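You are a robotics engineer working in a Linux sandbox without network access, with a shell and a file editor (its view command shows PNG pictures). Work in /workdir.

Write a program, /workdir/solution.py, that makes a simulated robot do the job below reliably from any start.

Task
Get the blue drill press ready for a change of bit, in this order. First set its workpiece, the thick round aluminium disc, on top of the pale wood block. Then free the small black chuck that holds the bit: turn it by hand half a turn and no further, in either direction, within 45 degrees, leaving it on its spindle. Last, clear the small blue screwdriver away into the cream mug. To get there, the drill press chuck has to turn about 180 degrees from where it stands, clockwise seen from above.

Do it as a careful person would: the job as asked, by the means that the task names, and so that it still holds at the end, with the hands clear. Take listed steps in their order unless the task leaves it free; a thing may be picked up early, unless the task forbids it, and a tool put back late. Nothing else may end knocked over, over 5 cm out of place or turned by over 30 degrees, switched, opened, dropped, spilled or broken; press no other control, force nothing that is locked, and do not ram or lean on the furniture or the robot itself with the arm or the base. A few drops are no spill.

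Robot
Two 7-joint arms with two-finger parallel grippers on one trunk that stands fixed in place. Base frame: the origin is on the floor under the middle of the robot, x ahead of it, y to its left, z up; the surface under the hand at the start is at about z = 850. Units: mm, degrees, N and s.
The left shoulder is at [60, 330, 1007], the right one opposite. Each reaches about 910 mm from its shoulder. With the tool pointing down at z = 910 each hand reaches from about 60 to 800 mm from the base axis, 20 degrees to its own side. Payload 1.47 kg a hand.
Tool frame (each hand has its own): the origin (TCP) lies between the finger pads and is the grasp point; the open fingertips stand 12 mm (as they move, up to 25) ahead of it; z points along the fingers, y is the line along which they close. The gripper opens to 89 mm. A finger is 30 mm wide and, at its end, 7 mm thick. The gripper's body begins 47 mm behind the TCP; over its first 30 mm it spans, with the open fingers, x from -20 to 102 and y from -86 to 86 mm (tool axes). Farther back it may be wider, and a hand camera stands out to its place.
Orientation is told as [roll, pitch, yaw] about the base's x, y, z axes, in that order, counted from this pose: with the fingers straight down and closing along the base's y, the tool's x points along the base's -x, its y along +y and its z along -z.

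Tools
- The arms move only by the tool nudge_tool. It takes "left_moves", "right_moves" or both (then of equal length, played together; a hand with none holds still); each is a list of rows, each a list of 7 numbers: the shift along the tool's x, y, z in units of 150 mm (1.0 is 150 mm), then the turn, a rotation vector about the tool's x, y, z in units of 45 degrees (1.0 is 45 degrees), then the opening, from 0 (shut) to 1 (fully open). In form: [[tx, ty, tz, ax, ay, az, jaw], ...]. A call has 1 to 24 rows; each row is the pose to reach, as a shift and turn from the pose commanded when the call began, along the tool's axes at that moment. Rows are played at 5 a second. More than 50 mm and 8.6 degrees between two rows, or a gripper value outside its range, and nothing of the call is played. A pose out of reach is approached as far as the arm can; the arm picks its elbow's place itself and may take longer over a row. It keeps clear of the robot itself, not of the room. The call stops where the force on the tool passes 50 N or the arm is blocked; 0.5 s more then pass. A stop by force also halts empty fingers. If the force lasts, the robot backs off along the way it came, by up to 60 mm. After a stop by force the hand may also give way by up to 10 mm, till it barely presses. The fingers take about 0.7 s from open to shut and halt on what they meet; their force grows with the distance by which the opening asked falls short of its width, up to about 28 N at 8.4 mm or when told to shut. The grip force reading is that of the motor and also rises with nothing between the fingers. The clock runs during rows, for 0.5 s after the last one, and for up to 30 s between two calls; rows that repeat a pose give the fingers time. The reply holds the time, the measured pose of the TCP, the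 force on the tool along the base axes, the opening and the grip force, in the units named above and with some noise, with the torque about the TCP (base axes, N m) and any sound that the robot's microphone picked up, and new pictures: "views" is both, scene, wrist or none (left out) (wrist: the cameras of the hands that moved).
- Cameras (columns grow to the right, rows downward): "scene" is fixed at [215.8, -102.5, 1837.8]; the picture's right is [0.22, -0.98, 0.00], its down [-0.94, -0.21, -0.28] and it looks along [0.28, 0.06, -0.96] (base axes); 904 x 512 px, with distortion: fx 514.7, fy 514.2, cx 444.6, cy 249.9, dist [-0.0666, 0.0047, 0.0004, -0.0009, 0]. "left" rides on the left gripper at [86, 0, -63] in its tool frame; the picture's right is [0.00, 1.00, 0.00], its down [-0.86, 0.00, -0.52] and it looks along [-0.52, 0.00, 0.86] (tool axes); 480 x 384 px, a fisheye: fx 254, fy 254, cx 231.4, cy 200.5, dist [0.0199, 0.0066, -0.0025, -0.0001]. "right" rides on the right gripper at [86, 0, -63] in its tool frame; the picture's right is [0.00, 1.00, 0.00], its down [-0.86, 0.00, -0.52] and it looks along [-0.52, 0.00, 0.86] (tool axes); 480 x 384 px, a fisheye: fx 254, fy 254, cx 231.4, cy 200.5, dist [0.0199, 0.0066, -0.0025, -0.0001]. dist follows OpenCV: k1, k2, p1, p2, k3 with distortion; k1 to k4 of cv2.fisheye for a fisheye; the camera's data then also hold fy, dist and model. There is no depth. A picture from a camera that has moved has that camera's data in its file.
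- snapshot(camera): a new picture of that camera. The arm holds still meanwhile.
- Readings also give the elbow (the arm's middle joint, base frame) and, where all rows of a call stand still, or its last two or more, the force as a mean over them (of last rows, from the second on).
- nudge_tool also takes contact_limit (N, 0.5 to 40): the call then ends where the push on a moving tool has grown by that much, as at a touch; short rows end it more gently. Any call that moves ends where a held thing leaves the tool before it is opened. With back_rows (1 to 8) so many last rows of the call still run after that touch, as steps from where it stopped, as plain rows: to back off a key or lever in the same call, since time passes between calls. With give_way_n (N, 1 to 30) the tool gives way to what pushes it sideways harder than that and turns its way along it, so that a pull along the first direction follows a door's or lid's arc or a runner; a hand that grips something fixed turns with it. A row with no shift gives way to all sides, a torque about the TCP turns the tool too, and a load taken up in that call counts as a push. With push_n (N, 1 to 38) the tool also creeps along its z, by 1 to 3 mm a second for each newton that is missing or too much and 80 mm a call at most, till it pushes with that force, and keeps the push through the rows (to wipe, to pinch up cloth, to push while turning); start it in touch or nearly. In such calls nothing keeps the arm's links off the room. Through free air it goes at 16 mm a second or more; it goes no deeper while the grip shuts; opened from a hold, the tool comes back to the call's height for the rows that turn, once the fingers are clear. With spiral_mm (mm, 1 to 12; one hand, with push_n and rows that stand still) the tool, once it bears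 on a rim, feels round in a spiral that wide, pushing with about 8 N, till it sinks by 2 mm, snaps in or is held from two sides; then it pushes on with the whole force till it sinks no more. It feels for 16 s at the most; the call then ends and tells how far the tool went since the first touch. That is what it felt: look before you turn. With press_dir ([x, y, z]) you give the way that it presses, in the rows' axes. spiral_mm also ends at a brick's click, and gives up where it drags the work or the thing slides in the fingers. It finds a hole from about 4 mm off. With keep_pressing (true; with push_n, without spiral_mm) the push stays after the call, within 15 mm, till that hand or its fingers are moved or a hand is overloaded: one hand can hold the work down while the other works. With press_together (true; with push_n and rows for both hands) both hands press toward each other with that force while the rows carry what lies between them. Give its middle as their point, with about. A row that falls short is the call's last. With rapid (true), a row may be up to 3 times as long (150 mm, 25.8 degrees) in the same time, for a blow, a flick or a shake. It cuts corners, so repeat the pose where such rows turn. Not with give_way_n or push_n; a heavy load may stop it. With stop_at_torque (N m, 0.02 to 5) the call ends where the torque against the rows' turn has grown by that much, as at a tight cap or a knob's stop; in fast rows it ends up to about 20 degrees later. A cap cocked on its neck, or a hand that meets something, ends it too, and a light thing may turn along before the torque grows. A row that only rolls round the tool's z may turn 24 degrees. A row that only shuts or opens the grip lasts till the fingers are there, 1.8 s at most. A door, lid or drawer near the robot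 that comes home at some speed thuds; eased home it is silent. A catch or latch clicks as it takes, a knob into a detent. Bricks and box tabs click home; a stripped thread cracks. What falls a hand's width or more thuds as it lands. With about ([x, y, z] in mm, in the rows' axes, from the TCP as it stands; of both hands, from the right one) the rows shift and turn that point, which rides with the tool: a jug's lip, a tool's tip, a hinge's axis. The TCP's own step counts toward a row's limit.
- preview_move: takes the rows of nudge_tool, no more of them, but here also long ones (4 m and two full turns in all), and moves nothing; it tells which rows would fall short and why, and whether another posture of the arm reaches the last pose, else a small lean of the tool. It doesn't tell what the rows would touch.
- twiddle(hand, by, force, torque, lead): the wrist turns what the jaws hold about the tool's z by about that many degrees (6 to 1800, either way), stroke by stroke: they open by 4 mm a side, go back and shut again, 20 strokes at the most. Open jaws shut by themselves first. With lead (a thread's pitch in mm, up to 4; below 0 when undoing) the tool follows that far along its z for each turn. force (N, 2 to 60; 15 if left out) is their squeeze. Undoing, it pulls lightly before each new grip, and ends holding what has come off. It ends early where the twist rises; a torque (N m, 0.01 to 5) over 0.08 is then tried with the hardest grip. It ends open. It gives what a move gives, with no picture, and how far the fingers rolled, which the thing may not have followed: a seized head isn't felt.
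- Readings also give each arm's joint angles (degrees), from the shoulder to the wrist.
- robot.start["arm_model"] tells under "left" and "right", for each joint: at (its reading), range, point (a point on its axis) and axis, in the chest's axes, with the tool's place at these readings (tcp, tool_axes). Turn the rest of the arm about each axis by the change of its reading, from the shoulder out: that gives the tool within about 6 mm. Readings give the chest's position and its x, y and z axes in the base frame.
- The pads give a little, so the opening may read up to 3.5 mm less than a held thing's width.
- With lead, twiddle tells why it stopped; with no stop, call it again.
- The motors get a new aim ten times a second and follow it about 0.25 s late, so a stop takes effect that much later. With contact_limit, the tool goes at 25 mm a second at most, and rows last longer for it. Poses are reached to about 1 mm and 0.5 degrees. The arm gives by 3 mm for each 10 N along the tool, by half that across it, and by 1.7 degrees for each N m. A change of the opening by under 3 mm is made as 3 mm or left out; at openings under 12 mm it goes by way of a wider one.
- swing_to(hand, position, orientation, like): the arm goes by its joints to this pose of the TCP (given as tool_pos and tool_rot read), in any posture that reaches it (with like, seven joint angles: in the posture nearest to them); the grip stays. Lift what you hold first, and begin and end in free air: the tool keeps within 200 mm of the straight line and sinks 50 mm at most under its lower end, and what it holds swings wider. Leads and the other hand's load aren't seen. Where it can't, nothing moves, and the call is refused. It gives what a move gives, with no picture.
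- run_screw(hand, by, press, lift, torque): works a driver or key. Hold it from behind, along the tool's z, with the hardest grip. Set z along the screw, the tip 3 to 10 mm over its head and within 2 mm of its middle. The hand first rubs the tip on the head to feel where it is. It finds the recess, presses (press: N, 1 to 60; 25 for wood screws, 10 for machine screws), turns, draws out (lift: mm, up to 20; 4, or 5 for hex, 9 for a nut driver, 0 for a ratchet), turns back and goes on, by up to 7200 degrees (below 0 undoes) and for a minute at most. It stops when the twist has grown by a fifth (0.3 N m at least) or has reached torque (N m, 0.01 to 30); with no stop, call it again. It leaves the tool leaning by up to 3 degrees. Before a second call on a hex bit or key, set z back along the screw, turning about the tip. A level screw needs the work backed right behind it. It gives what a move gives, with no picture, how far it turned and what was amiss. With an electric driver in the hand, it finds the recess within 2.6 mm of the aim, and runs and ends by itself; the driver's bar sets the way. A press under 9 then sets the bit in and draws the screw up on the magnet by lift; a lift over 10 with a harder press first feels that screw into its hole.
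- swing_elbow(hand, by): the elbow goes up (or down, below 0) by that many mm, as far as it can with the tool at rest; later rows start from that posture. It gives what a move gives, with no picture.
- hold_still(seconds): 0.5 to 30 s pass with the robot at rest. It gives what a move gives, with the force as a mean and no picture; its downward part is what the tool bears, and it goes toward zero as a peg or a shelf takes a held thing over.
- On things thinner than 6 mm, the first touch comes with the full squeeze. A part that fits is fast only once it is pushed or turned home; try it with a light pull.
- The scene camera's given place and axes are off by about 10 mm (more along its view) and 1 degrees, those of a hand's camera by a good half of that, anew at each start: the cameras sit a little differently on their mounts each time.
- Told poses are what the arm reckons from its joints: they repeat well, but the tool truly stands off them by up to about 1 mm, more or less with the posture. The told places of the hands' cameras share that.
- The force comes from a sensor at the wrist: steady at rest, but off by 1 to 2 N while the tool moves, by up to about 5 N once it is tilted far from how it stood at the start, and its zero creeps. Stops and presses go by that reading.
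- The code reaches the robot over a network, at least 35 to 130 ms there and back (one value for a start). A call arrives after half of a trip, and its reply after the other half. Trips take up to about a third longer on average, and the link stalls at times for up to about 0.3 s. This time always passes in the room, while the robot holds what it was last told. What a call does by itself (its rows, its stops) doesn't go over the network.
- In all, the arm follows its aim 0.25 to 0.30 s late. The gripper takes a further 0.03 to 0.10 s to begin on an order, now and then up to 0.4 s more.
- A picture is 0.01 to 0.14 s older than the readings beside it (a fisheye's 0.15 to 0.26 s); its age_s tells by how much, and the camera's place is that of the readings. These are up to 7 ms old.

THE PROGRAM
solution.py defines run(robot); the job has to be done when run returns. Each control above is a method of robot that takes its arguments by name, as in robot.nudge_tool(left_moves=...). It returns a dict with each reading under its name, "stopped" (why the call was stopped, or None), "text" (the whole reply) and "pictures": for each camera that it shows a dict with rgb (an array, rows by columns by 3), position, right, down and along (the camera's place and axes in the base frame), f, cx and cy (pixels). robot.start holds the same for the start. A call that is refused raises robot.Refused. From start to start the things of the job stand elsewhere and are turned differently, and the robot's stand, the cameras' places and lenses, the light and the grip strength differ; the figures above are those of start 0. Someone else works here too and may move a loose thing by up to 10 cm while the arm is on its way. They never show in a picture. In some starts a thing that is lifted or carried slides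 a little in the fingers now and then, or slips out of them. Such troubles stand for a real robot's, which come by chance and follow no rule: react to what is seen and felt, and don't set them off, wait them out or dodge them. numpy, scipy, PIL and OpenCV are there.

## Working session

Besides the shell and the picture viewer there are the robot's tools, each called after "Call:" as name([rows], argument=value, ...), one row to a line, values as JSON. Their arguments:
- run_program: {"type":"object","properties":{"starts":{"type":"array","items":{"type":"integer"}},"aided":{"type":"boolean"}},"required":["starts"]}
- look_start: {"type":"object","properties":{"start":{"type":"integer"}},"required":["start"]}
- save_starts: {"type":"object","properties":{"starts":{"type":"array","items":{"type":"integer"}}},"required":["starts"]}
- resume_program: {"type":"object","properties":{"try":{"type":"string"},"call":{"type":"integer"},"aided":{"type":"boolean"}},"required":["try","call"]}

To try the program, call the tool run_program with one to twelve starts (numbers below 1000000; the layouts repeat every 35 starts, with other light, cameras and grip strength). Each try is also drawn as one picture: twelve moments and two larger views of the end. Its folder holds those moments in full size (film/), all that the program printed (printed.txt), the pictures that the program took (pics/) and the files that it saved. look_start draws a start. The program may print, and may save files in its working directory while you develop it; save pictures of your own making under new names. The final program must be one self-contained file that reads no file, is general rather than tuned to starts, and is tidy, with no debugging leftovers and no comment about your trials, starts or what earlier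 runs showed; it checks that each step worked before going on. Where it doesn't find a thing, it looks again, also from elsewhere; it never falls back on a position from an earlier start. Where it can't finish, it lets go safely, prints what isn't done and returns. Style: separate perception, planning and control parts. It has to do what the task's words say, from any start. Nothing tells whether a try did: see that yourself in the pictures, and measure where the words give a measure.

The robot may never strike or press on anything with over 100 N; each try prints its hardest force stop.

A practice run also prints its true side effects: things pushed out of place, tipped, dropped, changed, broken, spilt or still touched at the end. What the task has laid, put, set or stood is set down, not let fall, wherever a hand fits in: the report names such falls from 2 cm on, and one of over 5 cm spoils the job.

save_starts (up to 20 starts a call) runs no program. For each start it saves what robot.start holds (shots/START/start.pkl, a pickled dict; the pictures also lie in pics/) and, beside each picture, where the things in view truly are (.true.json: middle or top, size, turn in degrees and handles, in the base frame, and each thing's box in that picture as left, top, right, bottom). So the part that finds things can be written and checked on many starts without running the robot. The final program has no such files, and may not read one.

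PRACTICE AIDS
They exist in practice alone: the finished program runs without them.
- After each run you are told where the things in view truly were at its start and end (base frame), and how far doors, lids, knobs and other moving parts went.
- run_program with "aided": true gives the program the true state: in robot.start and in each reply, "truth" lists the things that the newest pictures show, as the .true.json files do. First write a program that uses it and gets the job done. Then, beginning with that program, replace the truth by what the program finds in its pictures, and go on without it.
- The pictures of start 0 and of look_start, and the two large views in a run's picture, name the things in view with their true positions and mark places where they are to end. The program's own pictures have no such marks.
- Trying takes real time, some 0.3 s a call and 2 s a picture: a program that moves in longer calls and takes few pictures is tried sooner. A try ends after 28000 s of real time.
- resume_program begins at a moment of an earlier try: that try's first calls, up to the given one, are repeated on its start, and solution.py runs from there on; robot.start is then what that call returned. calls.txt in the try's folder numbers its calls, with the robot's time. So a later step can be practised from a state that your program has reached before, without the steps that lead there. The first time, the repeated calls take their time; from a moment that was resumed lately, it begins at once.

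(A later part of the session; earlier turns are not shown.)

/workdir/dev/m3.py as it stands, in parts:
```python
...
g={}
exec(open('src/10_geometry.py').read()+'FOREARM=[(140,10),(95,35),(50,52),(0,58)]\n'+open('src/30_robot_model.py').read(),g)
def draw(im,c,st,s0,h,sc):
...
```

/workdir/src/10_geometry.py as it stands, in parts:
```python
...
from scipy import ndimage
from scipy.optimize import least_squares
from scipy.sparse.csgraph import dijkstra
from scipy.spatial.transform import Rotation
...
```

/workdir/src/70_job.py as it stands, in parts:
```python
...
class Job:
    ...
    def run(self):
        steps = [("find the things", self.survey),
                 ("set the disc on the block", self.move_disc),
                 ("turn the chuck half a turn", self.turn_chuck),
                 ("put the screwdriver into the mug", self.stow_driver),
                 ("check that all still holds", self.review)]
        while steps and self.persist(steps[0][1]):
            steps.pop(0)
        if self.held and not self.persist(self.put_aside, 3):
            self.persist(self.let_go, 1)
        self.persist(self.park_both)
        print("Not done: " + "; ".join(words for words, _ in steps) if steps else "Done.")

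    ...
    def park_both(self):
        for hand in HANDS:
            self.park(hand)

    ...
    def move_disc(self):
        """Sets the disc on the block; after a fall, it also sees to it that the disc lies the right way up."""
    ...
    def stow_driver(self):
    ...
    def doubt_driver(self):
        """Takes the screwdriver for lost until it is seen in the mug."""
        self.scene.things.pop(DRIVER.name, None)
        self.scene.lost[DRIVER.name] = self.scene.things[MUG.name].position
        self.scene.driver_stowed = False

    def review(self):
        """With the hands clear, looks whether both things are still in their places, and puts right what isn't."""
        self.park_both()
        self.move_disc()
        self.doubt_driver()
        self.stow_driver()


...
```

```bash
cd /workdir && cat src/50_planning.py
```

```text
# ======================================================================================================================
# Planning
# ======================================================================================================================

PALM_GAP = 4.0
TRUNK = Thing("trunk", (
    Box((-220, -450, 600), (170, 450, 750)),
    Rod((60, 330, 750), (60, 330, 1040), 75),
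    Rod((60, -330, 750), (60, -330, 1040), 75),
    Box((-260, -130, 750), (-20, 130, 1800)),
))


@dataclass
class Room:
    """What the arms must not touch: things, clutter and all below a floor."""
    things: list
    clutter: object = None
    floor: float = BENCH_Z

    def distance(self, points, limit=100.0):
        result = points[..., 2] - self.floor
        for thing in self.things:
            result = np.minimum(result, thing.distance(points, limit))
        return np.minimum(result, self.clutter.distance(points)) if self.clutter else result

    def clearance(self, poses, balls):
        """For each tool pose, the least gap between the room and the balls that ride with the tool."""
        if not len(balls):
            return np.full(len(poses), np.inf)
        return (self.distance(riding(poses, balls), 75.0) - balls[:, 3]).min(axis=1)

    def admits(self, poses, opening):
        return self.clearance(poses, palm_balls(opening)) > PALM_GAP


def load_of(name, hold):
    """The balls of a carried thing in the tool frame; hold is its pose there."""
    return moved_balls(hold, FILLING[name])


@dataclass
class Leg:
    """A straight-line motion of the tool through poses, with one opening and load."""
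    poses: list
    opening: float
    load: np.ndarray = field(default_factory=lambda: NO_LOAD)


@dataclass
class Visit:
    """One way to do something: in from free air to where the fingers act, and out again."""
    way_in: Leg
    way_out: Leg
    cost: float = 0.0
    hold: np.ndarray = None
    kind: tuple = ()

    @property
    def entry(self):
        return self.way_in.poses[0]

    @property
    def spot(self):
        return self.way_in.poses[-1]

    def carried(self, motion):
        """The same visit after its object has made a motion."""
        way_in, way_out = (replace(leg, poses=[motion @ pose for pose in leg.poses]) for leg in (self.way_in, self.way_out))
        return replace(self, way_in=way_in, way_out=way_out)


@dataclass
class Plan:
    hand: str
    visit: Visit
    first: np.ndarray
    last: np.ndarray
    cost: float


def backed(pose, by):
    return pose @ frame(-EZ * by)


def retreat(spot):
    return [spot, shifted(backed(spot, 45), EZ * 5), shifted(backed(spot, 100), EZ * 40)]


def stay(pose, opening=FULL_OPENING, load=NO_LOAD, cost=0.0):
    leg = Leg([pose], opening, load)
    return Visit(leg, leg, cost)


def rest_visits(hand):
    side = 1 if hand == "left" else -1
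    return [stay(frame((220, side * 600, 1200), leaning(heading, 0))) for heading in range(0, 360, 30)]


def look_visits(target, headings, tilts, distances):
    """Poses whose camera looks at a target; each list begins with the value that is liked best."""
    visits = []
    for (i, heading), (j, tilt), (k, distance) in itertools.product(*map(enumerate, (headings, tilts, distances))):
        axes = leaning(heading, tilt)
        visits.append(stay(frame(target - axes @ (CAMERA_AT + CAMERA_ALONG * distance), axes), cost=2.0 * (i + j + k)))
    return visits


def survey_visits(press, hand, aside):
    """Three sets of looks at the hand's side of the press and of the bench, all turned aside by an angle."""
    looks = {"right": (((-170, -50, 0), 20, 0), ((-50, 0, 70), 45, 25), ((-50, 20, 70), -15, 30)),
             "left": (((-150, 220, 0), -20, 0), ((-50, 60, 70), -45, 25), ((-30, 230, 70), 15, 25))}
    side = 1 if hand == "right" else -1
    return [look_visits(moved(press.pose, np.array(target)), heading + aside + side * np.array([0, 15, -15, 30, -30]),
                        (tilt, tilt + 10, tilt - 10), (400, 440, 480, 540)) for target, heading, tilt in looks[hand]]


def search_visits(press, place):
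    """Sets of looks from above: at a place from three sides, then along the bench."""
    looks = [(place, heading) for heading in (0, 55, -55)]
    looks += [(moved(press.pose, np.array([-170, y, 0])), 0) for y in (-100, 120, 340)]
    return [look_visits(target, heading + np.array([0, 15, -15, 30, -30]), (0, -15, 15), (300, 360, 430))
            for target, heading in looks]


def close_looks(place):
    """Sets of near looks at a place, from all round."""
    return [look_visits(place, heading + np.array([0, 15, -15]), (0, 10, -10), (230, 260)) for heading in (0, 100, -100, 50, -50, 180)]


def pinch(point, axes, width):
    """The tool pose that puts the lowest spot of the fingertips, closed to a width, at a point."""
    corner = np.array([-np.sign(round(axes[2, 0], 2)) * FINGER_WIDTH / 2, 0, fingertip_ahead(width)])
    return frame(point - axes @ corner, axes)


def ways_down(spot):
    """Ways from free air down to a spot, straight or from aside, each with its cost."""
    return [([shifted(spot, EZ * 90 + aside), shifted(spot, EZ * 30 + aside * 0.7), shifted(spot, EZ * 20), spot], norm(aside) / 150)
            for aside in [np.zeros(3)] + [turn(EZ * angle) @ EX * 90 for angle in range(0, 360, 45)]]


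def disc_grip(tilt, spin=0, short=0):
    """A tool pose in the frame of a disc that lies flat; the fingers may stop short of its middle."""
    return pinch(-EZ * 6 - EX * short, leaning(0, tilt, spin), DISC_WIDTH)


def disc_frames(disc, step=10):
    """The frames that suit the disc as it lies, flat or on its rim: z along its axis and y level."""
    if abs(disc.pose[2, 2]) > 0.5:
        return [upright(disc.position, heading) for heading in range(-180, 180, step)]
    heading = np.degrees(np.arctan2(disc.pose[1, 2], disc.pose[0, 2]))
    return [swung(upright(disc.position, heading + about), disc.position, turn(EZ * heading) @ EY * over)
            for about in (0, 180) for over in (-90, 90)]


def disc_picks(disc, room, cramped=False):
    """Grips across the disc, from above or leaning in under the spindle, with the camera low or high.

    Where it is cramped, there are more leans and more ways to them, and shallow grips that drag it nearer first."""
    visits, lift = [], np.clip(BENCH_Z + 70 - disc.position[2], 22, 45)
    leans = ((0, 0), (25, 0), (45, 0), (50, 0), (55, 0), (45, 180), (70, 180), (76, 180))
    shorts, opening = [0], DISC_WIDTH + 26
    if cramped:
        leans = itertools.product((0, 15, 30, 45, 54, 60, 66, 72), (0, 180))
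        shorts, opening = (0, 3, 6, 9, 12), DISC_WIDTH + 12
    for (tilt, spin), lying in itertools.product(leans, disc_frames(disc, 5 if cramped else 10)):
        spots = lying @ np.array([disc_grip(tilt, spin, short) for short in shorts])
        back = -unit(spots[0, :3, 2] * (1, 1, 0)) * min(1, tilt)
        for spot, short in list(itertools.compress(zip(spots, shorts), room.admits(spots, opening)))[:1]:
            hold, drag = inverse(spot) @ lying, 25 if short > 6 else 0
            ways = [([shifted(spot, EZ * 70 + back * 110), shifted(backed(spot, 45), EZ * 5), spot],
                     [shifted(spot, EZ * up + back * out) for up, out in ((0, 0), (0, drag), (12, drag + 4), (14, 45), (lift, 100))], 0)]
            if cramped and not drag:
                ways += [(way, way[::-1], cost) for way, cost in ways_down(spot)]
            visits += [Visit(Leg(way_in, opening), Leg(way_out, DISC_WIDTH, load_of(DISC.name, hold)), cost + 2 * short, hold,
                             (tilt, spin, short)) for way_in, way_out, cost in ways]
    return visits


def set_downs(name, hold, width, poses, cost=0.0, leans=(0,)):
    """Visits that lower a held thing straight down into any of these poses, level or leaning by some degrees."""
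    visits, load = [], load_of(name, hold)
    for pose, lean in itertools.product(poses, leans):
        spot = pose @ inverse(hold)
        leant = swung(spot, pose[:3, 3], spot[:3, 1] * lean)
        spot = shifted(leant, EZ * (moved(spot, load[:, :3])[:, 2].min() - moved(leant, load[:, :3])[:, 2].min()))
        back = backed(spot, 70)[:3, 3] - spot[:3, 3]
        way_in = Leg([shifted(spot, back * (1, 1, 0) + EZ * 45), shifted(spot, EZ * 14), spot], width, load)
        visits.append(Visit(way_in, Leg(retreat(spot), width + 24), cost + abs(lean) / 2, hold))
    return visits


def disc_places(block, hold):
    visits = []
    for along in (0, -20, 20):
        point = moved(block.pose, np.array([along, 0, BLOCK_SIZE[2] + DISC_HEIGHT / 2]))
        poses = [upright(point, heading) for heading in range(-180, 180, 10)]
        visits += set_downs(DISC.name, hold, DISC_WIDTH, poses, abs(along) / 8)
    return visits


def disc_turnovers(disc):
    """Grips that roll the disc onto its rim, take it anew there without leaving it, and roll it onto its other face."""
    visits, rise = [], (DISC_WIDTH - DISC_HEIGHT) / 2
    for lying, lean, sense in itertools.product(disc_frames(disc), (-25, -15, -5), (-45, 45)):
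        first, last = lying @ disc_grip(lean - sense), lying @ disc_grip(lean + sense)
        quarter = turn_vector(last[:3, :3] @ first[:3, :3].T)
        up, down = ([shifted(swung(grip, disc.position, way * share), EZ * lift) for share, lift in
                     ((0, 0), (0, rise + 10), (1 / 3, rise + 10), (2 / 3, rise + 10), (1, rise + 10), (1, rise))]
                    for grip, way in ((first, quarter), (last, -quarter)))
        visits.append(Visit(Leg(retreat(first)[::-1], DISC_WIDTH + 26), Leg(up + down[::-1] + retreat(last)[1:], DISC_WIDTH + 10),
                            kind=(inverse(first) @ lying, inverse(last) @ lying)))
    return visits


def chuck_grip(press, heading, tilt, spin):
    """The pads' upper edges cross the spindle just under the quill, where the chuck is widest."""
    axes = leaning(heading, tilt, spin)
    edge = np.array([np.sign(axes[2, 0]) * FINGER_WIDTH / 2, 0, fingertip_ahead(CHUCK_WIDTH) - 17])
    height = CHUCK_TOP - 6 - 5 / np.tan(np.radians(tilt))
    return frame(moved(press.pose, EZ * height) - axes @ edge, axes)


def chuck_visits(press):
    """Strokes round the spindle, clockwise seen from above, by one of the chuck's flats or most of one."""
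    visits = []
    leans = ((50, 0), (60, 0), (70, 0), (80, 0), (90, 180))
    for heading, (tilt, spin), stroke in itertools.product(range(20, -91, -5), leans, (CHUCK_FLAT, 21)):
        spot = chuck_grip(press, yaw_of(press.pose) + heading, tilt, spin)
        arc = [swung(spot, press.position, -EZ * angle) for angle in np.linspace(0, stroke, 6)]
        way_in = Leg([backed(spot, 120), backed(spot, 45), spot], CHUCK_WIDTH + 22)
        way_out = Leg(arc + [backed(arc[-1], 45), backed(arc[-1], 120)], CHUCK_WIDTH + 22)
        visits.append(Visit(way_in, way_out, (CHUCK_FLAT - stroke) / 3, kind=(stroke,)))
    return visits


def driver_picks(driver, room, cramped=False):
    """Grips near the handle's end, leaning towards the tip; where it is cramped, any grip that gets it out."""
    visits, leans, spots, opening = [], (0, 15, 30, 45), (-22, -12), HANDLE_WIDTH + 18
    if cramped:
        leans, spots, opening = (-45, -30, -15, 0, 15, 30, 45, 60), (-22, -5, 10, 25), HANDLE_WIDTH + 12
    for lean, spin, along in itertools.product(leans, (0, 180), spots):
        point = moved(driver.pose, EX * (along + (6 if lean == 0 else 0))) - EZ * (HANDLE_WIDTH / 2 - 1.2)
        spot = pinch(point, leaning(yaw_of(driver.pose), lean, spin), HANDLE_WIDTH)
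        if room.admits(spot[None], opening)[0]:
            hold = inverse(spot) @ driver.pose
            visits += [Visit(Leg(way, opening), Leg(way[::-1], HANDLE_WIDTH, load_of(DRIVER.name, hold)),
                             cost + abs(lean - 20) / 30 + (along + 22) / 40, hold, (lean, spin, along))
                       for way, cost in ways_down(spot)]
    return visits


def free_spots(room, press, name):
    """Poses on the open bench in front of the press where a thing could lie, the roomiest first."""
    places = itertools.product(range(-280, -120, 30), range(-120, 260, 30), range(0, 360, 30))
    poses = np.array([press.pose @ upright((x, y, -SHAPES[name].solids[0].low[2]), yaw) for x, y, yaw in places])
    space = replace(room, floor=0.0).clearance(poses, FILLING[name])
    on_bench = riding(inverse(press.pose) @ poses, FILLING[name])[..., 0].min(axis=1) > -300
    return [poses[i] for i in np.argsort(-space, kind="stable") if space[i] > 25 and on_bench[i]]


def driver_places(mug, hold):
    """The screwdriver goes tip first to the mug's floor, upright or slanting a little."""
    visits = []
    for heading, slant, off in itertools.product(range(-180, 180, 15), (-10, 0, 10, 20), (0, -8, 8)):
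        ahead = turn(EZ * heading) @ EX
        axes = turn(EZ * heading) @ turn(EY * (90 + slant)) @ turn(EX * 180)
        tip = mug.position + EZ * MUG_FLOOR + ahead * (off - slant * 0.8)
        spot = frame(tip - axes @ DRIVER_TIP, axes) @ inverse(hold)
        above = shifted(spot, mug.position + EZ * (MUG_HEIGHT + 15) - tip)
        way_in = Leg([shifted(above, EZ * 5 - ahead * 70), above, shifted(spot, EZ * 14), spot],
                     HANDLE_WIDTH, load_of(DRIVER.name, hold))
        way_out = Leg([spot, backed(spot, 40), shifted(backed(spot, 90), EZ * 50)], HANDLE_WIDTH + 20)
        visits.append(Visit(way_in, way_out, abs(slant - 5) / 20 + abs(off) / 16, hold))
    return visits


class Planner:
    """Chooses among visits and postures, and finds ways between postures."""

    def __init__(self, arms, joints_of):
        self.arms, self.joints_of = arms, joints_of
        self.shunned = {hand: [] for hand in HANDS}
        self.random = np.random.default_rng(0)

    def plans(self, room, visits, hands=HANDS, spare=0.0):
        """All plans that do one of the visits without touching the room, the best first."""
        rated = [(self.hand_cost(room, visit, spare), visit) for visit in visits]
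        rated = [pair for pair in rated if np.isfinite(pair[0])]
        plans = []
        for hand in hands:
            shoulder = self.arms[hand].points[0]
            within = [pair for pair in rated if norm(backed(pair[1].spot, 247)[:3, 3] - shoulder) < 730]
            within.sort(key=lambda pair: pair[0])
            batches = (within[first:first + 200] for first in range(0, len(within), 200))
            plans += next(filter(None, (self._postures(room, hand, batch, spare) for batch in batches)), [])
        return sorted(plans, key=lambda plan: plan.cost)

    @staticmethod
    def _track(leg):
        return np.array(leg.poses[:1] + sampled(leg.poses, 20, 10))

    def hand_cost(self, room, visit, spare):
        """What a visit costs the hand alone; infinite where it would touch more than what the load is lifted off."""
        cost = visit.cost
        for leg, free_end in ((visit.way_in, 0), (visit.way_out, -1)):
            track = self._track(leg)
            palm = room.clearance(track, palm_balls(leg.opening)) - spare
            if palm.min() < PALM_GAP:
                return np.inf
            load = room.clearance(track, leg.load)
            if leg is visit.way_out:
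                load -= min(load[0], 0)
            tips = np.minimum(room.clearance(track, finger_balls(leg.opening)), load) - spare
            if tips.min() < -0.5 or min(tips[free_end], palm[free_end]) < 12:
                return np.inf
            cost += 20 / min(palm.min(), 30)
        return cost

    def _seeds(self, hand, entries):
        """Postures to start the search from: the present one, and elbow and wrist on either side."""
        arm = self.arms[hand]
        towards = entries[:, :2, 3] - arm.points[0, :2]
        azimuth = np.degrees(np.arctan2(towards[:, 1], towards[:, 0])) * arm.axes[0, 2]
        seeds = [np.tile(self.joints_of(hand), (len(entries), 1))]
        for swivel, (roll, bend) in itertools.product((-40, 0, 40), ((0, 70), (-90, 30), (90, 30), (-150, -40), (150, -40))):
            seed = np.tile([0.0, 10, swivel, 90, roll, bend, 0], (len(entries), 1))
            seed[:, 0] = azimuth - swivel
            miss = arm.poses(seed)[:, :3, :3].transpose(0, 2, 1) @ entries[:, :3, :3]
            sense = np.sign(arm.axes[6] @ arm.tool[:3, 2])
            seed[:, 6] = sense * np.degrees(np.arctan2(miss[:, 1, 0] - miss[:, 0, 1], miss[:, 0, 0] + miss[:, 1, 1]))
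            seeds.append(seed)
        return np.stack(seeds, axis=1)

    def _postures(self, room, hand, rated, spare, from_here=False):
        """Follows each visit with the arm as its own controller would, from several postures or the present one."""
        if not rated:
            return []
        arm = self.arms[hand]
        tracks = [np.concatenate([self._track(visit.way_in), self._track(visit.way_out)]) for _, visit in rated]
        length = max(map(len, tracks))
        tracks = np.array([track[np.minimum(np.arange(length), len(track) - 1)] for track in tracks])
        seeds = self._seeds(hand, tracks[:, 0])[:, :1 if from_here else None]
        which = np.repeat(np.arange(len(rated)), seeds.shape[1])
        first = joints = seeds.reshape(-1, 7)
        strain = np.zeros(len(which))
        for step in range(length):
            before = joints
            joints, good = arm.solve(tracks[which, step], joints, 4 if step else 25)
            if step:
                good &= np.abs(joints - before).max(axis=1) < 25
            else:
                first = joints
            limits, ease = arm.room(joints), arm.ease(joints)
            good &= (limits > 8) & (ease > 18)
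            strain = np.maximum(strain, 15 / np.minimum(limits, 30) + 60 / np.clip(ease, 1, 80))
            if step % 3 == 0 or step == length - 1:
                gap = self._arm_clearance(room, hand, joints) - spare
                good &= gap > 10
                strain = np.maximum(strain, 40 / np.clip(gap, 1, 100))
            which, first, joints, strain = which[good], first[good], joints[good], strain[good]
            if not len(which):
                return []
        here = self.joints_of(hand)
        return [Plan(hand, rated[index][1], start, end, rated[index][0] + extra + travel(here, start) / 2)
                for index, start, end, extra in zip(which, first, joints, strain)]

    def _arm_clearance(self, room, hand, joints, other_too=False):
        """The least gap between the arm's links and the room, and between the arm and the robot itself."""
        arm = self.arms[hand]
        centres, radii = arm.link_balls(joints)
        gap = (room.distance(centres) - radii).min(axis=1)
        lower, upper = arm.link_of_ball > 1, arm.link_of_ball <= 3
        gap = np.minimum(gap, (TRUNK.distance(centres[:, lower], 150) - radii[lower]).min(axis=1))
        palm = riding(arm.poses(joints), HAND_HULL)
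        gap = np.minimum(gap, (TRUNK.distance(palm, 150) - HAND_HULL[:, 3]).min(axis=1))
        gap = np.minimum(gap, gap_of_balls(palm, HAND_HULL[:, 3], centres[:, upper], radii[upper]))
        for posture in self.shunned[hand]:
            gap[np.abs(joints - posture).max(axis=1) < 10] = 0
        if other_too:
            other = self.arms[other_hand(hand)]
            others, other_radii = other.all_balls(self.joints_of(other.hand))
            gap = np.minimum(gap, gap_of_balls(*arm.all_balls(joints), others, other_radii) - 15)
        return gap

    def route(self, room, hand, start, goal, opening, load=NO_LOAD):
        """Postures from start to goal with clear straight joint motions between them, or None."""
        arm = self.arms[hand]
        balls = np.concatenate([finger_balls(opening)[::3], palm_balls(opening), load])
        ends = arm.poses(np.array([start, goal]))[:, :3, 3]

        def gaps(joints):
            poses = arm.poses(joints)
            gap = np.minimum(room.clearance(poses, balls), self._arm_clearance(room, hand, joints, True))
            if len(load):
                gap[distance_from_line(poses[:, :3, 3], *ends) > 170] = 0
            return gap

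        end_gaps = gaps(np.array([start, goal]))
        if end_gaps[1] < 5:
            return None

        def clear(joints):
            away = np.abs(joints[:, None] - [start, goal]).max(axis=2)
            return gaps(joints) > np.minimum(30, (end_gaps - 3 + 0.5 * np.maximum(away - 6, 0)).min(axis=1))

        for scatter in (15, 30, 50):
            nodes = start + self.random.random((250, 1)) * (goal - start) + self.random.normal(0, scatter, (250, 7))
            nodes = nodes[(arm.room(nodes) > 10) & (arm.ease(nodes) > 30)]
            nodes = np.concatenate([[start, goal], nodes[clear(nodes)] if len(nodes) else nodes])
            path = shortest_clear_path(nodes, travel(nodes[:, None], nodes[None]) + 0.1, clear, 2.5)
            if path is not None:
                return path
        return None

    def carry(self, room, hand, start, visit, inland):
        """Tool poses that take the load to a visit's entry low over the bench and turn it no more than needed, or None.

        The way keeps between its ends and an inland point, so that what slips falls softly and stays on the bench."""
        leg, spin = visit.way_in, turn_vector(visit.entry[:3, :3] @ start[:3, :3].T)
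        balls = np.concatenate([finger_balls(leg.opening)[::3], palm_balls(leg.opening)])
        ends = np.array([[*start[:3, 3], 0], [*visit.entry[:3, 3], 2 * norm(spin)]])
        over_things = replace(room, floor=room.floor + BLOCK_SIZE[2] - 12)

        def poses(nodes):
            result = np.tile(start, (len(nodes), 1, 1))
            result[:, :3, :3], result[:, :3, 3] = turn(nodes[:, 3:] / 2 * unit(spin)) @ start[:3, :3], nodes[:, :3]
            return result

        def gaps(nodes):
            return np.minimum(over_things.clearance(poses(nodes), balls), room.clearance(poses(nodes), leg.load) + 8)

        end_gaps = gaps(ends)

        def clear(nodes):
            return gaps(nodes) > np.minimum(22, (end_gaps - 2 + 0.1 * norm(nodes[:, None] - ends)).min(axis=1))

        corners = np.array([*ends, [*inland[:2], ends[:, 2].max() + 60, 0]])
        nodes = self.random.uniform(corners.min(axis=0), corners.max(axis=0), (300, 4))
        nodes[::2, 2] = ends[:, 2].min() + self.random.uniform(0, 30, 150)
        nodes = np.concatenate([ends, nodes[clear(nodes)]])
        height = np.maximum(riding(poses(nodes), leg.load)[..., 2].mean(axis=1) - room.floor, 50)
        path = shortest_clear_path(nodes, (norm(nodes[:, None] - nodes) + 20) * (height[:, None] + height), clear, 10)
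        if path is None:
            return None
        way = list(poses(path))
        whole = replace(visit, way_in=replace(leg, poses=way + leg.poses[1:]))
        return way[1:] if self._postures(room, hand, [(0, whole)], 0, from_here=True) else None


def travel(a, b):
    return norm((a - b) * (1, 1, 1, 1, 0.7, 0.7, 0.5)) / 50


def other_hand(hand):
    return HANDS[1 - HANDS.index(hand)]


def gap_of_balls(centres, radii, others, other_radii):
    return (norm(centres[:, :, None] - others[:, None]) - radii[:, None] - other_radii).min(axis=(1, 2))


def distance_from_line(points, a, b):
    share = np.clip((points - a) @ (b - a) / ((b - a) @ (b - a) + 1e-9), 0, 1)
    return norm(points - a - share[:, None] * (b - a))


def rest_of(way, pose):
    """The poses of a way that still lie ahead of a tool which is on it."""
    gaps = [distance_from_line(pose[None, :3, 3], a[:3, 3], b[:3, 3])[0] for a, b in zip(way, way[1:])]
    return way[int(np.argmin(gaps)) + 1:]


def shortest_clear_path(nodes, lengths, clear, step):
    """From node 0 to node 1; a link is checked only once the shortest path needs it."""
    checked = set()
    for _ in range(250):
        previous = dijkstra(lengths, indices=0, return_predecessors=True)[1]
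        if previous[1] < 0:
            return None
        path = [1]
        while path[0] != 0:
            path.insert(0, previous[path[0]])
        for a, b in zip(path, path[1:]):
            count = int(np.abs(nodes[a] - nodes[b]).max() / step) + 2
            if (a, b) not in checked and not clear(np.linspace(nodes[a], nodes[b], count)).all():
                lengths[a, b] = lengths[b, a] = np.inf
                break
            checked.add((a, b))
        else:
            return nodes[path]
    return None
```

```bash
cd /workdir && cp -r src src_bak_$(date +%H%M) && python3 - <<'EOF'
import re
p='src/70_job.py'; s=open(p).read()
s=s.replace('''                 ("check that all still holds", self.review)]''','''                 ("make sure of the disc", self.review_disc),
                 ("make sure of the screwdriver", self.review_driver)]''')
s=s.replace('''    def review(self):
        """With the hands clear, looks whether both things are still in their places, and puts right what isn't."""
        self.park_both()
        self.move_disc()
        self.doubt_driver()
        self.stow_driver()
''','''    def review_disc(self):
        """With the hands clear, looks whether the disc is still on the block, and puts it back if it isn't."""
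        self.park_both()
        self.move_disc()

    def review_driver(self):
        """Likewise for the screwdriver in the mug."""
        if not self.held:
            self.doubt_driver()
        self.stow_driver()
''')
open(p,'w').write(s)
p='src/10_geometry.py'; s=open(p).read()
s=s.replace("from scipy.optimize import least_squares\n","")
open(p,'w').write(s)
EOF
grep -n least_squares src/*.py dev/log.py dev/fault.py; grep -n "review" dev/*.py; awk 'length>120{print FILENAME":"FNR": "length}' src/*.py; python3 -m pyflakes --version; python3 -m pycodestyle --version; cat dev/log.py; cat dev/fault.py
```

```text
dev/e1.py:12:        print(robot.preview_move(left_moves=[[0,0,3,0,0,0,1],[0,0,5,0,0,0,1]]))
dev/fault.py:44:    Job.turn_chuck=Job.stow_driver=Job.review=lambda self:None
src/30_robot_model.py:67: 121
src/40_perception.py:104: 125
src/40_perception.py:187: 125
src/40_perception.py:317: 131
src/40_perception.py:365: 121
src/40_perception.py:414: 128
src/40_perception.py:474: 122
src/40_perception.py:518: 122
src/40_perception.py:553: 123
src/50_planning.py:69: 124
src/50_planning.py:128: 135
src/50_planning.py:139: 133
src/50_planning.py:173: 137
src/50_planning.py:176: 126
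src/50_planning.py:212: 130
src/50_planning.py:327: 125
src/60_control.py:72: 124
src/70_job.py:125: 124
src/70_job.py:181: 121
src/70_job.py:225: 125
src/70_job.py:235: 123
src/70_job.py:302: 129

# ---------------- development only ----------------
import pickle as _pickle, sys as _sys, time as _time
_LOG=[]
def _stack(n=2):
    f=_sys._getframe(n); st=[]
    while f and len(st)<10: st.append(f.f_code.co_name); f=f.f_back
    return st
_call0=Body._call
def _call(self,control,**a):
    r=_call0(self,control,**a); st=_stack(); J=_JOB[0]
    pics={k:{**{x:y for x,y in v.items() if x!='rgb'},'png':cv2.imencode('.png',v['rgb'])[1]} for k,v in (r.get('pictures') or {}).items()} if control=='snapshot' else {}
    _LOG.append(dict(control=control,args=a,stack=st,pics=pics,held=J.held and (J.held.hand,J.held.name,J.held.hold.copy()),things={k:v.pose.copy() for k,v in J.scene.things.items()},lost=dict(J.scene.lost),
        press=J.scene.press and J.scene.press.pose,r={k:v for k,v in self.readings.items() if k not in('pictures','arm_model')}))
    if r.get('stopped') and 'set_down' not in st[:3] and 'left the tool' not in r['stopped']: print('  stop',len(_LOG),st[1:4],r['stopped'][:90])
    return r
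Body._call=_call
_UP=[]
_update0=Scene.update
def _update(self,views,target=None):
    before=dict(self.things); lost=set(self.lost); _update0(self,views,target); st=_stack()
    _UP.append(dict(i=len(_LOG),target=target,stack=st,n=len(views),before={k:v.pose for k,v in before.items()},after={k:v.pose for k,v in self.things.items()},lost=(lost,set(self.lost)),stowed=self.driver_stowed))
    if 'take_stock' in st: return
    for k,v in self.things.items():
        if k in before and norm(v.position-before[k].position)>6: print('  moved',len(_LOG),k,(v.position-before[k].position).round())
        elif k in lost and k not in self.lost: print('  found',len(_LOG),k,v.position.round())
    if set(self.lost)-lost: print('  lost',len(_LOG),set(self.lost)-lost,st[0])
Scene.update=_update
_enter0=Job.enter
def _enter(self,plans):
    if _stack()[0]=='carry': print('  swing carry')
    return _enter0(self,plans)
Job.enter=_enter
_JOB=[]
def run(robot):
    job=Job(robot); _JOB.append(job)
    try: job.run()
    finally:
        sc=job.scene
        _pickle.dump(dict(start=dict(robot.start),log=_LOG,up=_UP,cameras={k:(c.mount,c.bench) for k,c in sc.cameras.items()},clutter=sc.clutter and (sc.clutter.corner,sc.clutter.gaps.astype(np.float16))),open('log.pkl','wb'))
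        print(f"calls {len(_LOG)} cpu {_time.process_time():.0f} turned {job.turned:.0f}")

# ---------------- development only: self-made faults ----------------
_R=[]
def _rng(self):
    if not _R: _R.append(np.random.default_rng(int(abs(sum(_JOB[0].body.robot.start['left_joint angles']))*1000)+_SEED))
    return _R[0]
_gleam0=chamfer_gleam
def chamfer_gleam(d,v):
    g=_gleam0(d,v); print(f'  gleam {g:.2f}'); return g
if 'flip' in _MODE:
    _fd0=Job.disc_is_face_down; _md0=Job.move_disc
    def disc_is_face_down(self):
        r=_fd0(self); print('  face down',r); return r or self.turnovers==0
    def move_disc(self):
        if self.turnovers==0: self.disc_was_lost=True
        _md0(self)
    Job.disc_is_face_down,Job.move_disc=disc_is_face_down,move_disc
if 'short' in _MODE:
    _dp0=disc_picks
    def disc_picks(d,room,cramped=False):
        v=[v for v in _dp0(d,room,True) if v.kind[2]==12 and v.kind[0]>50] ; return v
    _dg0=disc_grip
    def disc_grip(tilt,spin=0,short=0): return _dg0(tilt,spin,12)
    def disc_picks(d,room,cramped=False): return [v for v in _dp0(d,room,True) if v.kind[0]>50]
_DROPS={n:_MODE.split().count('drop_'+n) for n in('disc','screwdriver')}
_glide0=Body.glide; _ODO={}
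def glide(self,hand,poses,step=20.0,angle=6.0,touch=None,twist=None):
    J=_JOB[0]; h=J.held
    if h and h.hand==hand and _DROPS[h.name] and step>2:
        if h.name not in _ODO: _ODO[h.name]=_rng(self).uniform(5,330 if h.name=='disc' else 400)
        P=sampled([self.aim(hand),*poses],step,angle); prev=self.aim(hand)
        for i,p in enumerate(P):
            _ODO[h.name]-=norm(p[:3,3]-prev[:3,3]); prev=p
            if _ODO[h.name]<0:
                _glide0(self,hand,P[:i+1],step+1,angle+1); del _ODO[h.name]; _DROPS[h.name]-=1
                print('  FAULT drop',h.name,len(_LOG),((self.pose(hand)@h.hold)[:3,3]-J.scene.press.position).round())
                k=_rng(self).normal(0,1,6)*(.06,.06,.06,.08,.08,.08); w=(WIDTHS[h.name]+5)/FULL_OPENING
                self._call('nudge_tool',**{hand+'_moves':[[*(k*.5).tolist(),w],[*k.tolist(),w],[*k.tolist(),w],[*k.tolist(),w]]})
                self._call('nudge_tool',**{hand+'_moves':[[0]*7]*2}); self.aims[hand]=self.pose(hand)
                return 'left the tool'
    return _glide0(self,hand,poses,step,angle,touch,twist)
Body.glide=glide
if 'stop' in _MODE:
    Job.turn_chuck=Job.stow_driver=Job.review=lambda self:None
if 'nodisc' in _MODE:
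    Job.move_disc=Job.turn_chuck=lambda self:None
if 'rim' in _MODE:
    _md1=Job.move_disc; _DONE=[]
    def move_disc(self):
        if not _DONE: rim(self); _DONE.append(1)
        _md1(self)
    def rim(self):
        R=_rng(self.body); self.find('disc')
        if not self.held: self.take('disc',disc_picks,functools.partial(self.bench_places,'disc'))
        def turnovers(d): return self.planner.plans(self.room('disc'),disc_turnovers(d))
        V=self.bench_places('disc',self.held.hold); P=self.planner.plans(self.room(),[V[i] for i in R.permutation(len(V))[:200]],[self.held.hand])
        for i in R.permutation(len(P))[:40]:
            if turnovers(DISC.at(P[i].visit.spot@self.held.hold)): self.place([P[i].visit]); break
        else: raise Trouble('harness')
        P=turnovers(self.scene.things['disc']); plan=self.enter([P[i] for i in R.permutation(len(P))]); hand=plan.hand; way=self.approach(plan,'disc').way_out
        roll=way.poses[:6]; self.grip(plan,'disc',roll[0],roll[0]@plan.visit.kind[0]); self.advance(hand,roll[1:-1],step=10,angle=5); self.set_down(roll[-1],way.opening)
        self.body.set_jaw(hand,88); self.way_back[hand]=retreat(self.body.aim(hand)); self.back_out()
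        d=self.scene.things.pop('disc'); print('  FAULT rim',len(_LOG),d.position.round(),d.pose[:3,2].round(2))
        self.scene.lost['disc']=d.position*(1,1,0)+EZ*BENCH_Z+R.normal(0,35,3)*(1,1,0)
    Job.move_disc=move_disc
python3.13: No module named pyflakes
python3.13: No module named pycodestyle
```

```bash
cd /workdir && python3 - <<'EOF'
import ast,re,glob,collections
src=''.join(open(f).read() for f in sorted(glob.glob('src/*.py')))
t=ast.parse(src)
names=collections.Counter()
for n in ast.walk(t):
    if isinstance(n,ast.Name) and isinstance(n.ctx,ast.Load): names[n.id]+=1
    if isinstance(n,ast.Attribute) and isinstance(n.ctx,ast.Load): names[n.attr]+=1
for n in ast.walk(t):
    if isinstance(n,(ast.FunctionDef,ast.ClassDef)) and not names[n.name] and not n.name.startswith('__'): print('unused def',n.name)
    if isinstance(n,ast.Name) and isinstance(n.ctx,ast.Store) and not names[n.id] and n.id!='_': print('unused var',n.id,n.lineno)
    if isinstance(n,ast.Attribute) and isinstance(n.ctx,ast.Store) and not names[n.attr]: print('unused attr',n.attr,n.lineno)
    if isinstance(n,(ast.Import,ast.ImportFrom)):
        for a in n.names:
            if not names[a.asname or a.name]: print('unused import',a.name)
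    if isinstance(n,ast.FunctionDef):
        used={m.id for m in ast.walk(n) if isinstance(m,ast.Name) and isinstance(m.ctx,ast.Load)}
        for a in n.args.args:
            if a.arg not in used and a.arg!='self': print('unused arg',n.name,a.arg)
        for m in ast.walk(n):
            if isinstance(m,ast.Name) and isinstance(m.ctx,ast.Store) and m.id not in used and m.id!='_': print('unused local',n.name,m.id)
EOF
```

```text
(no output)
```

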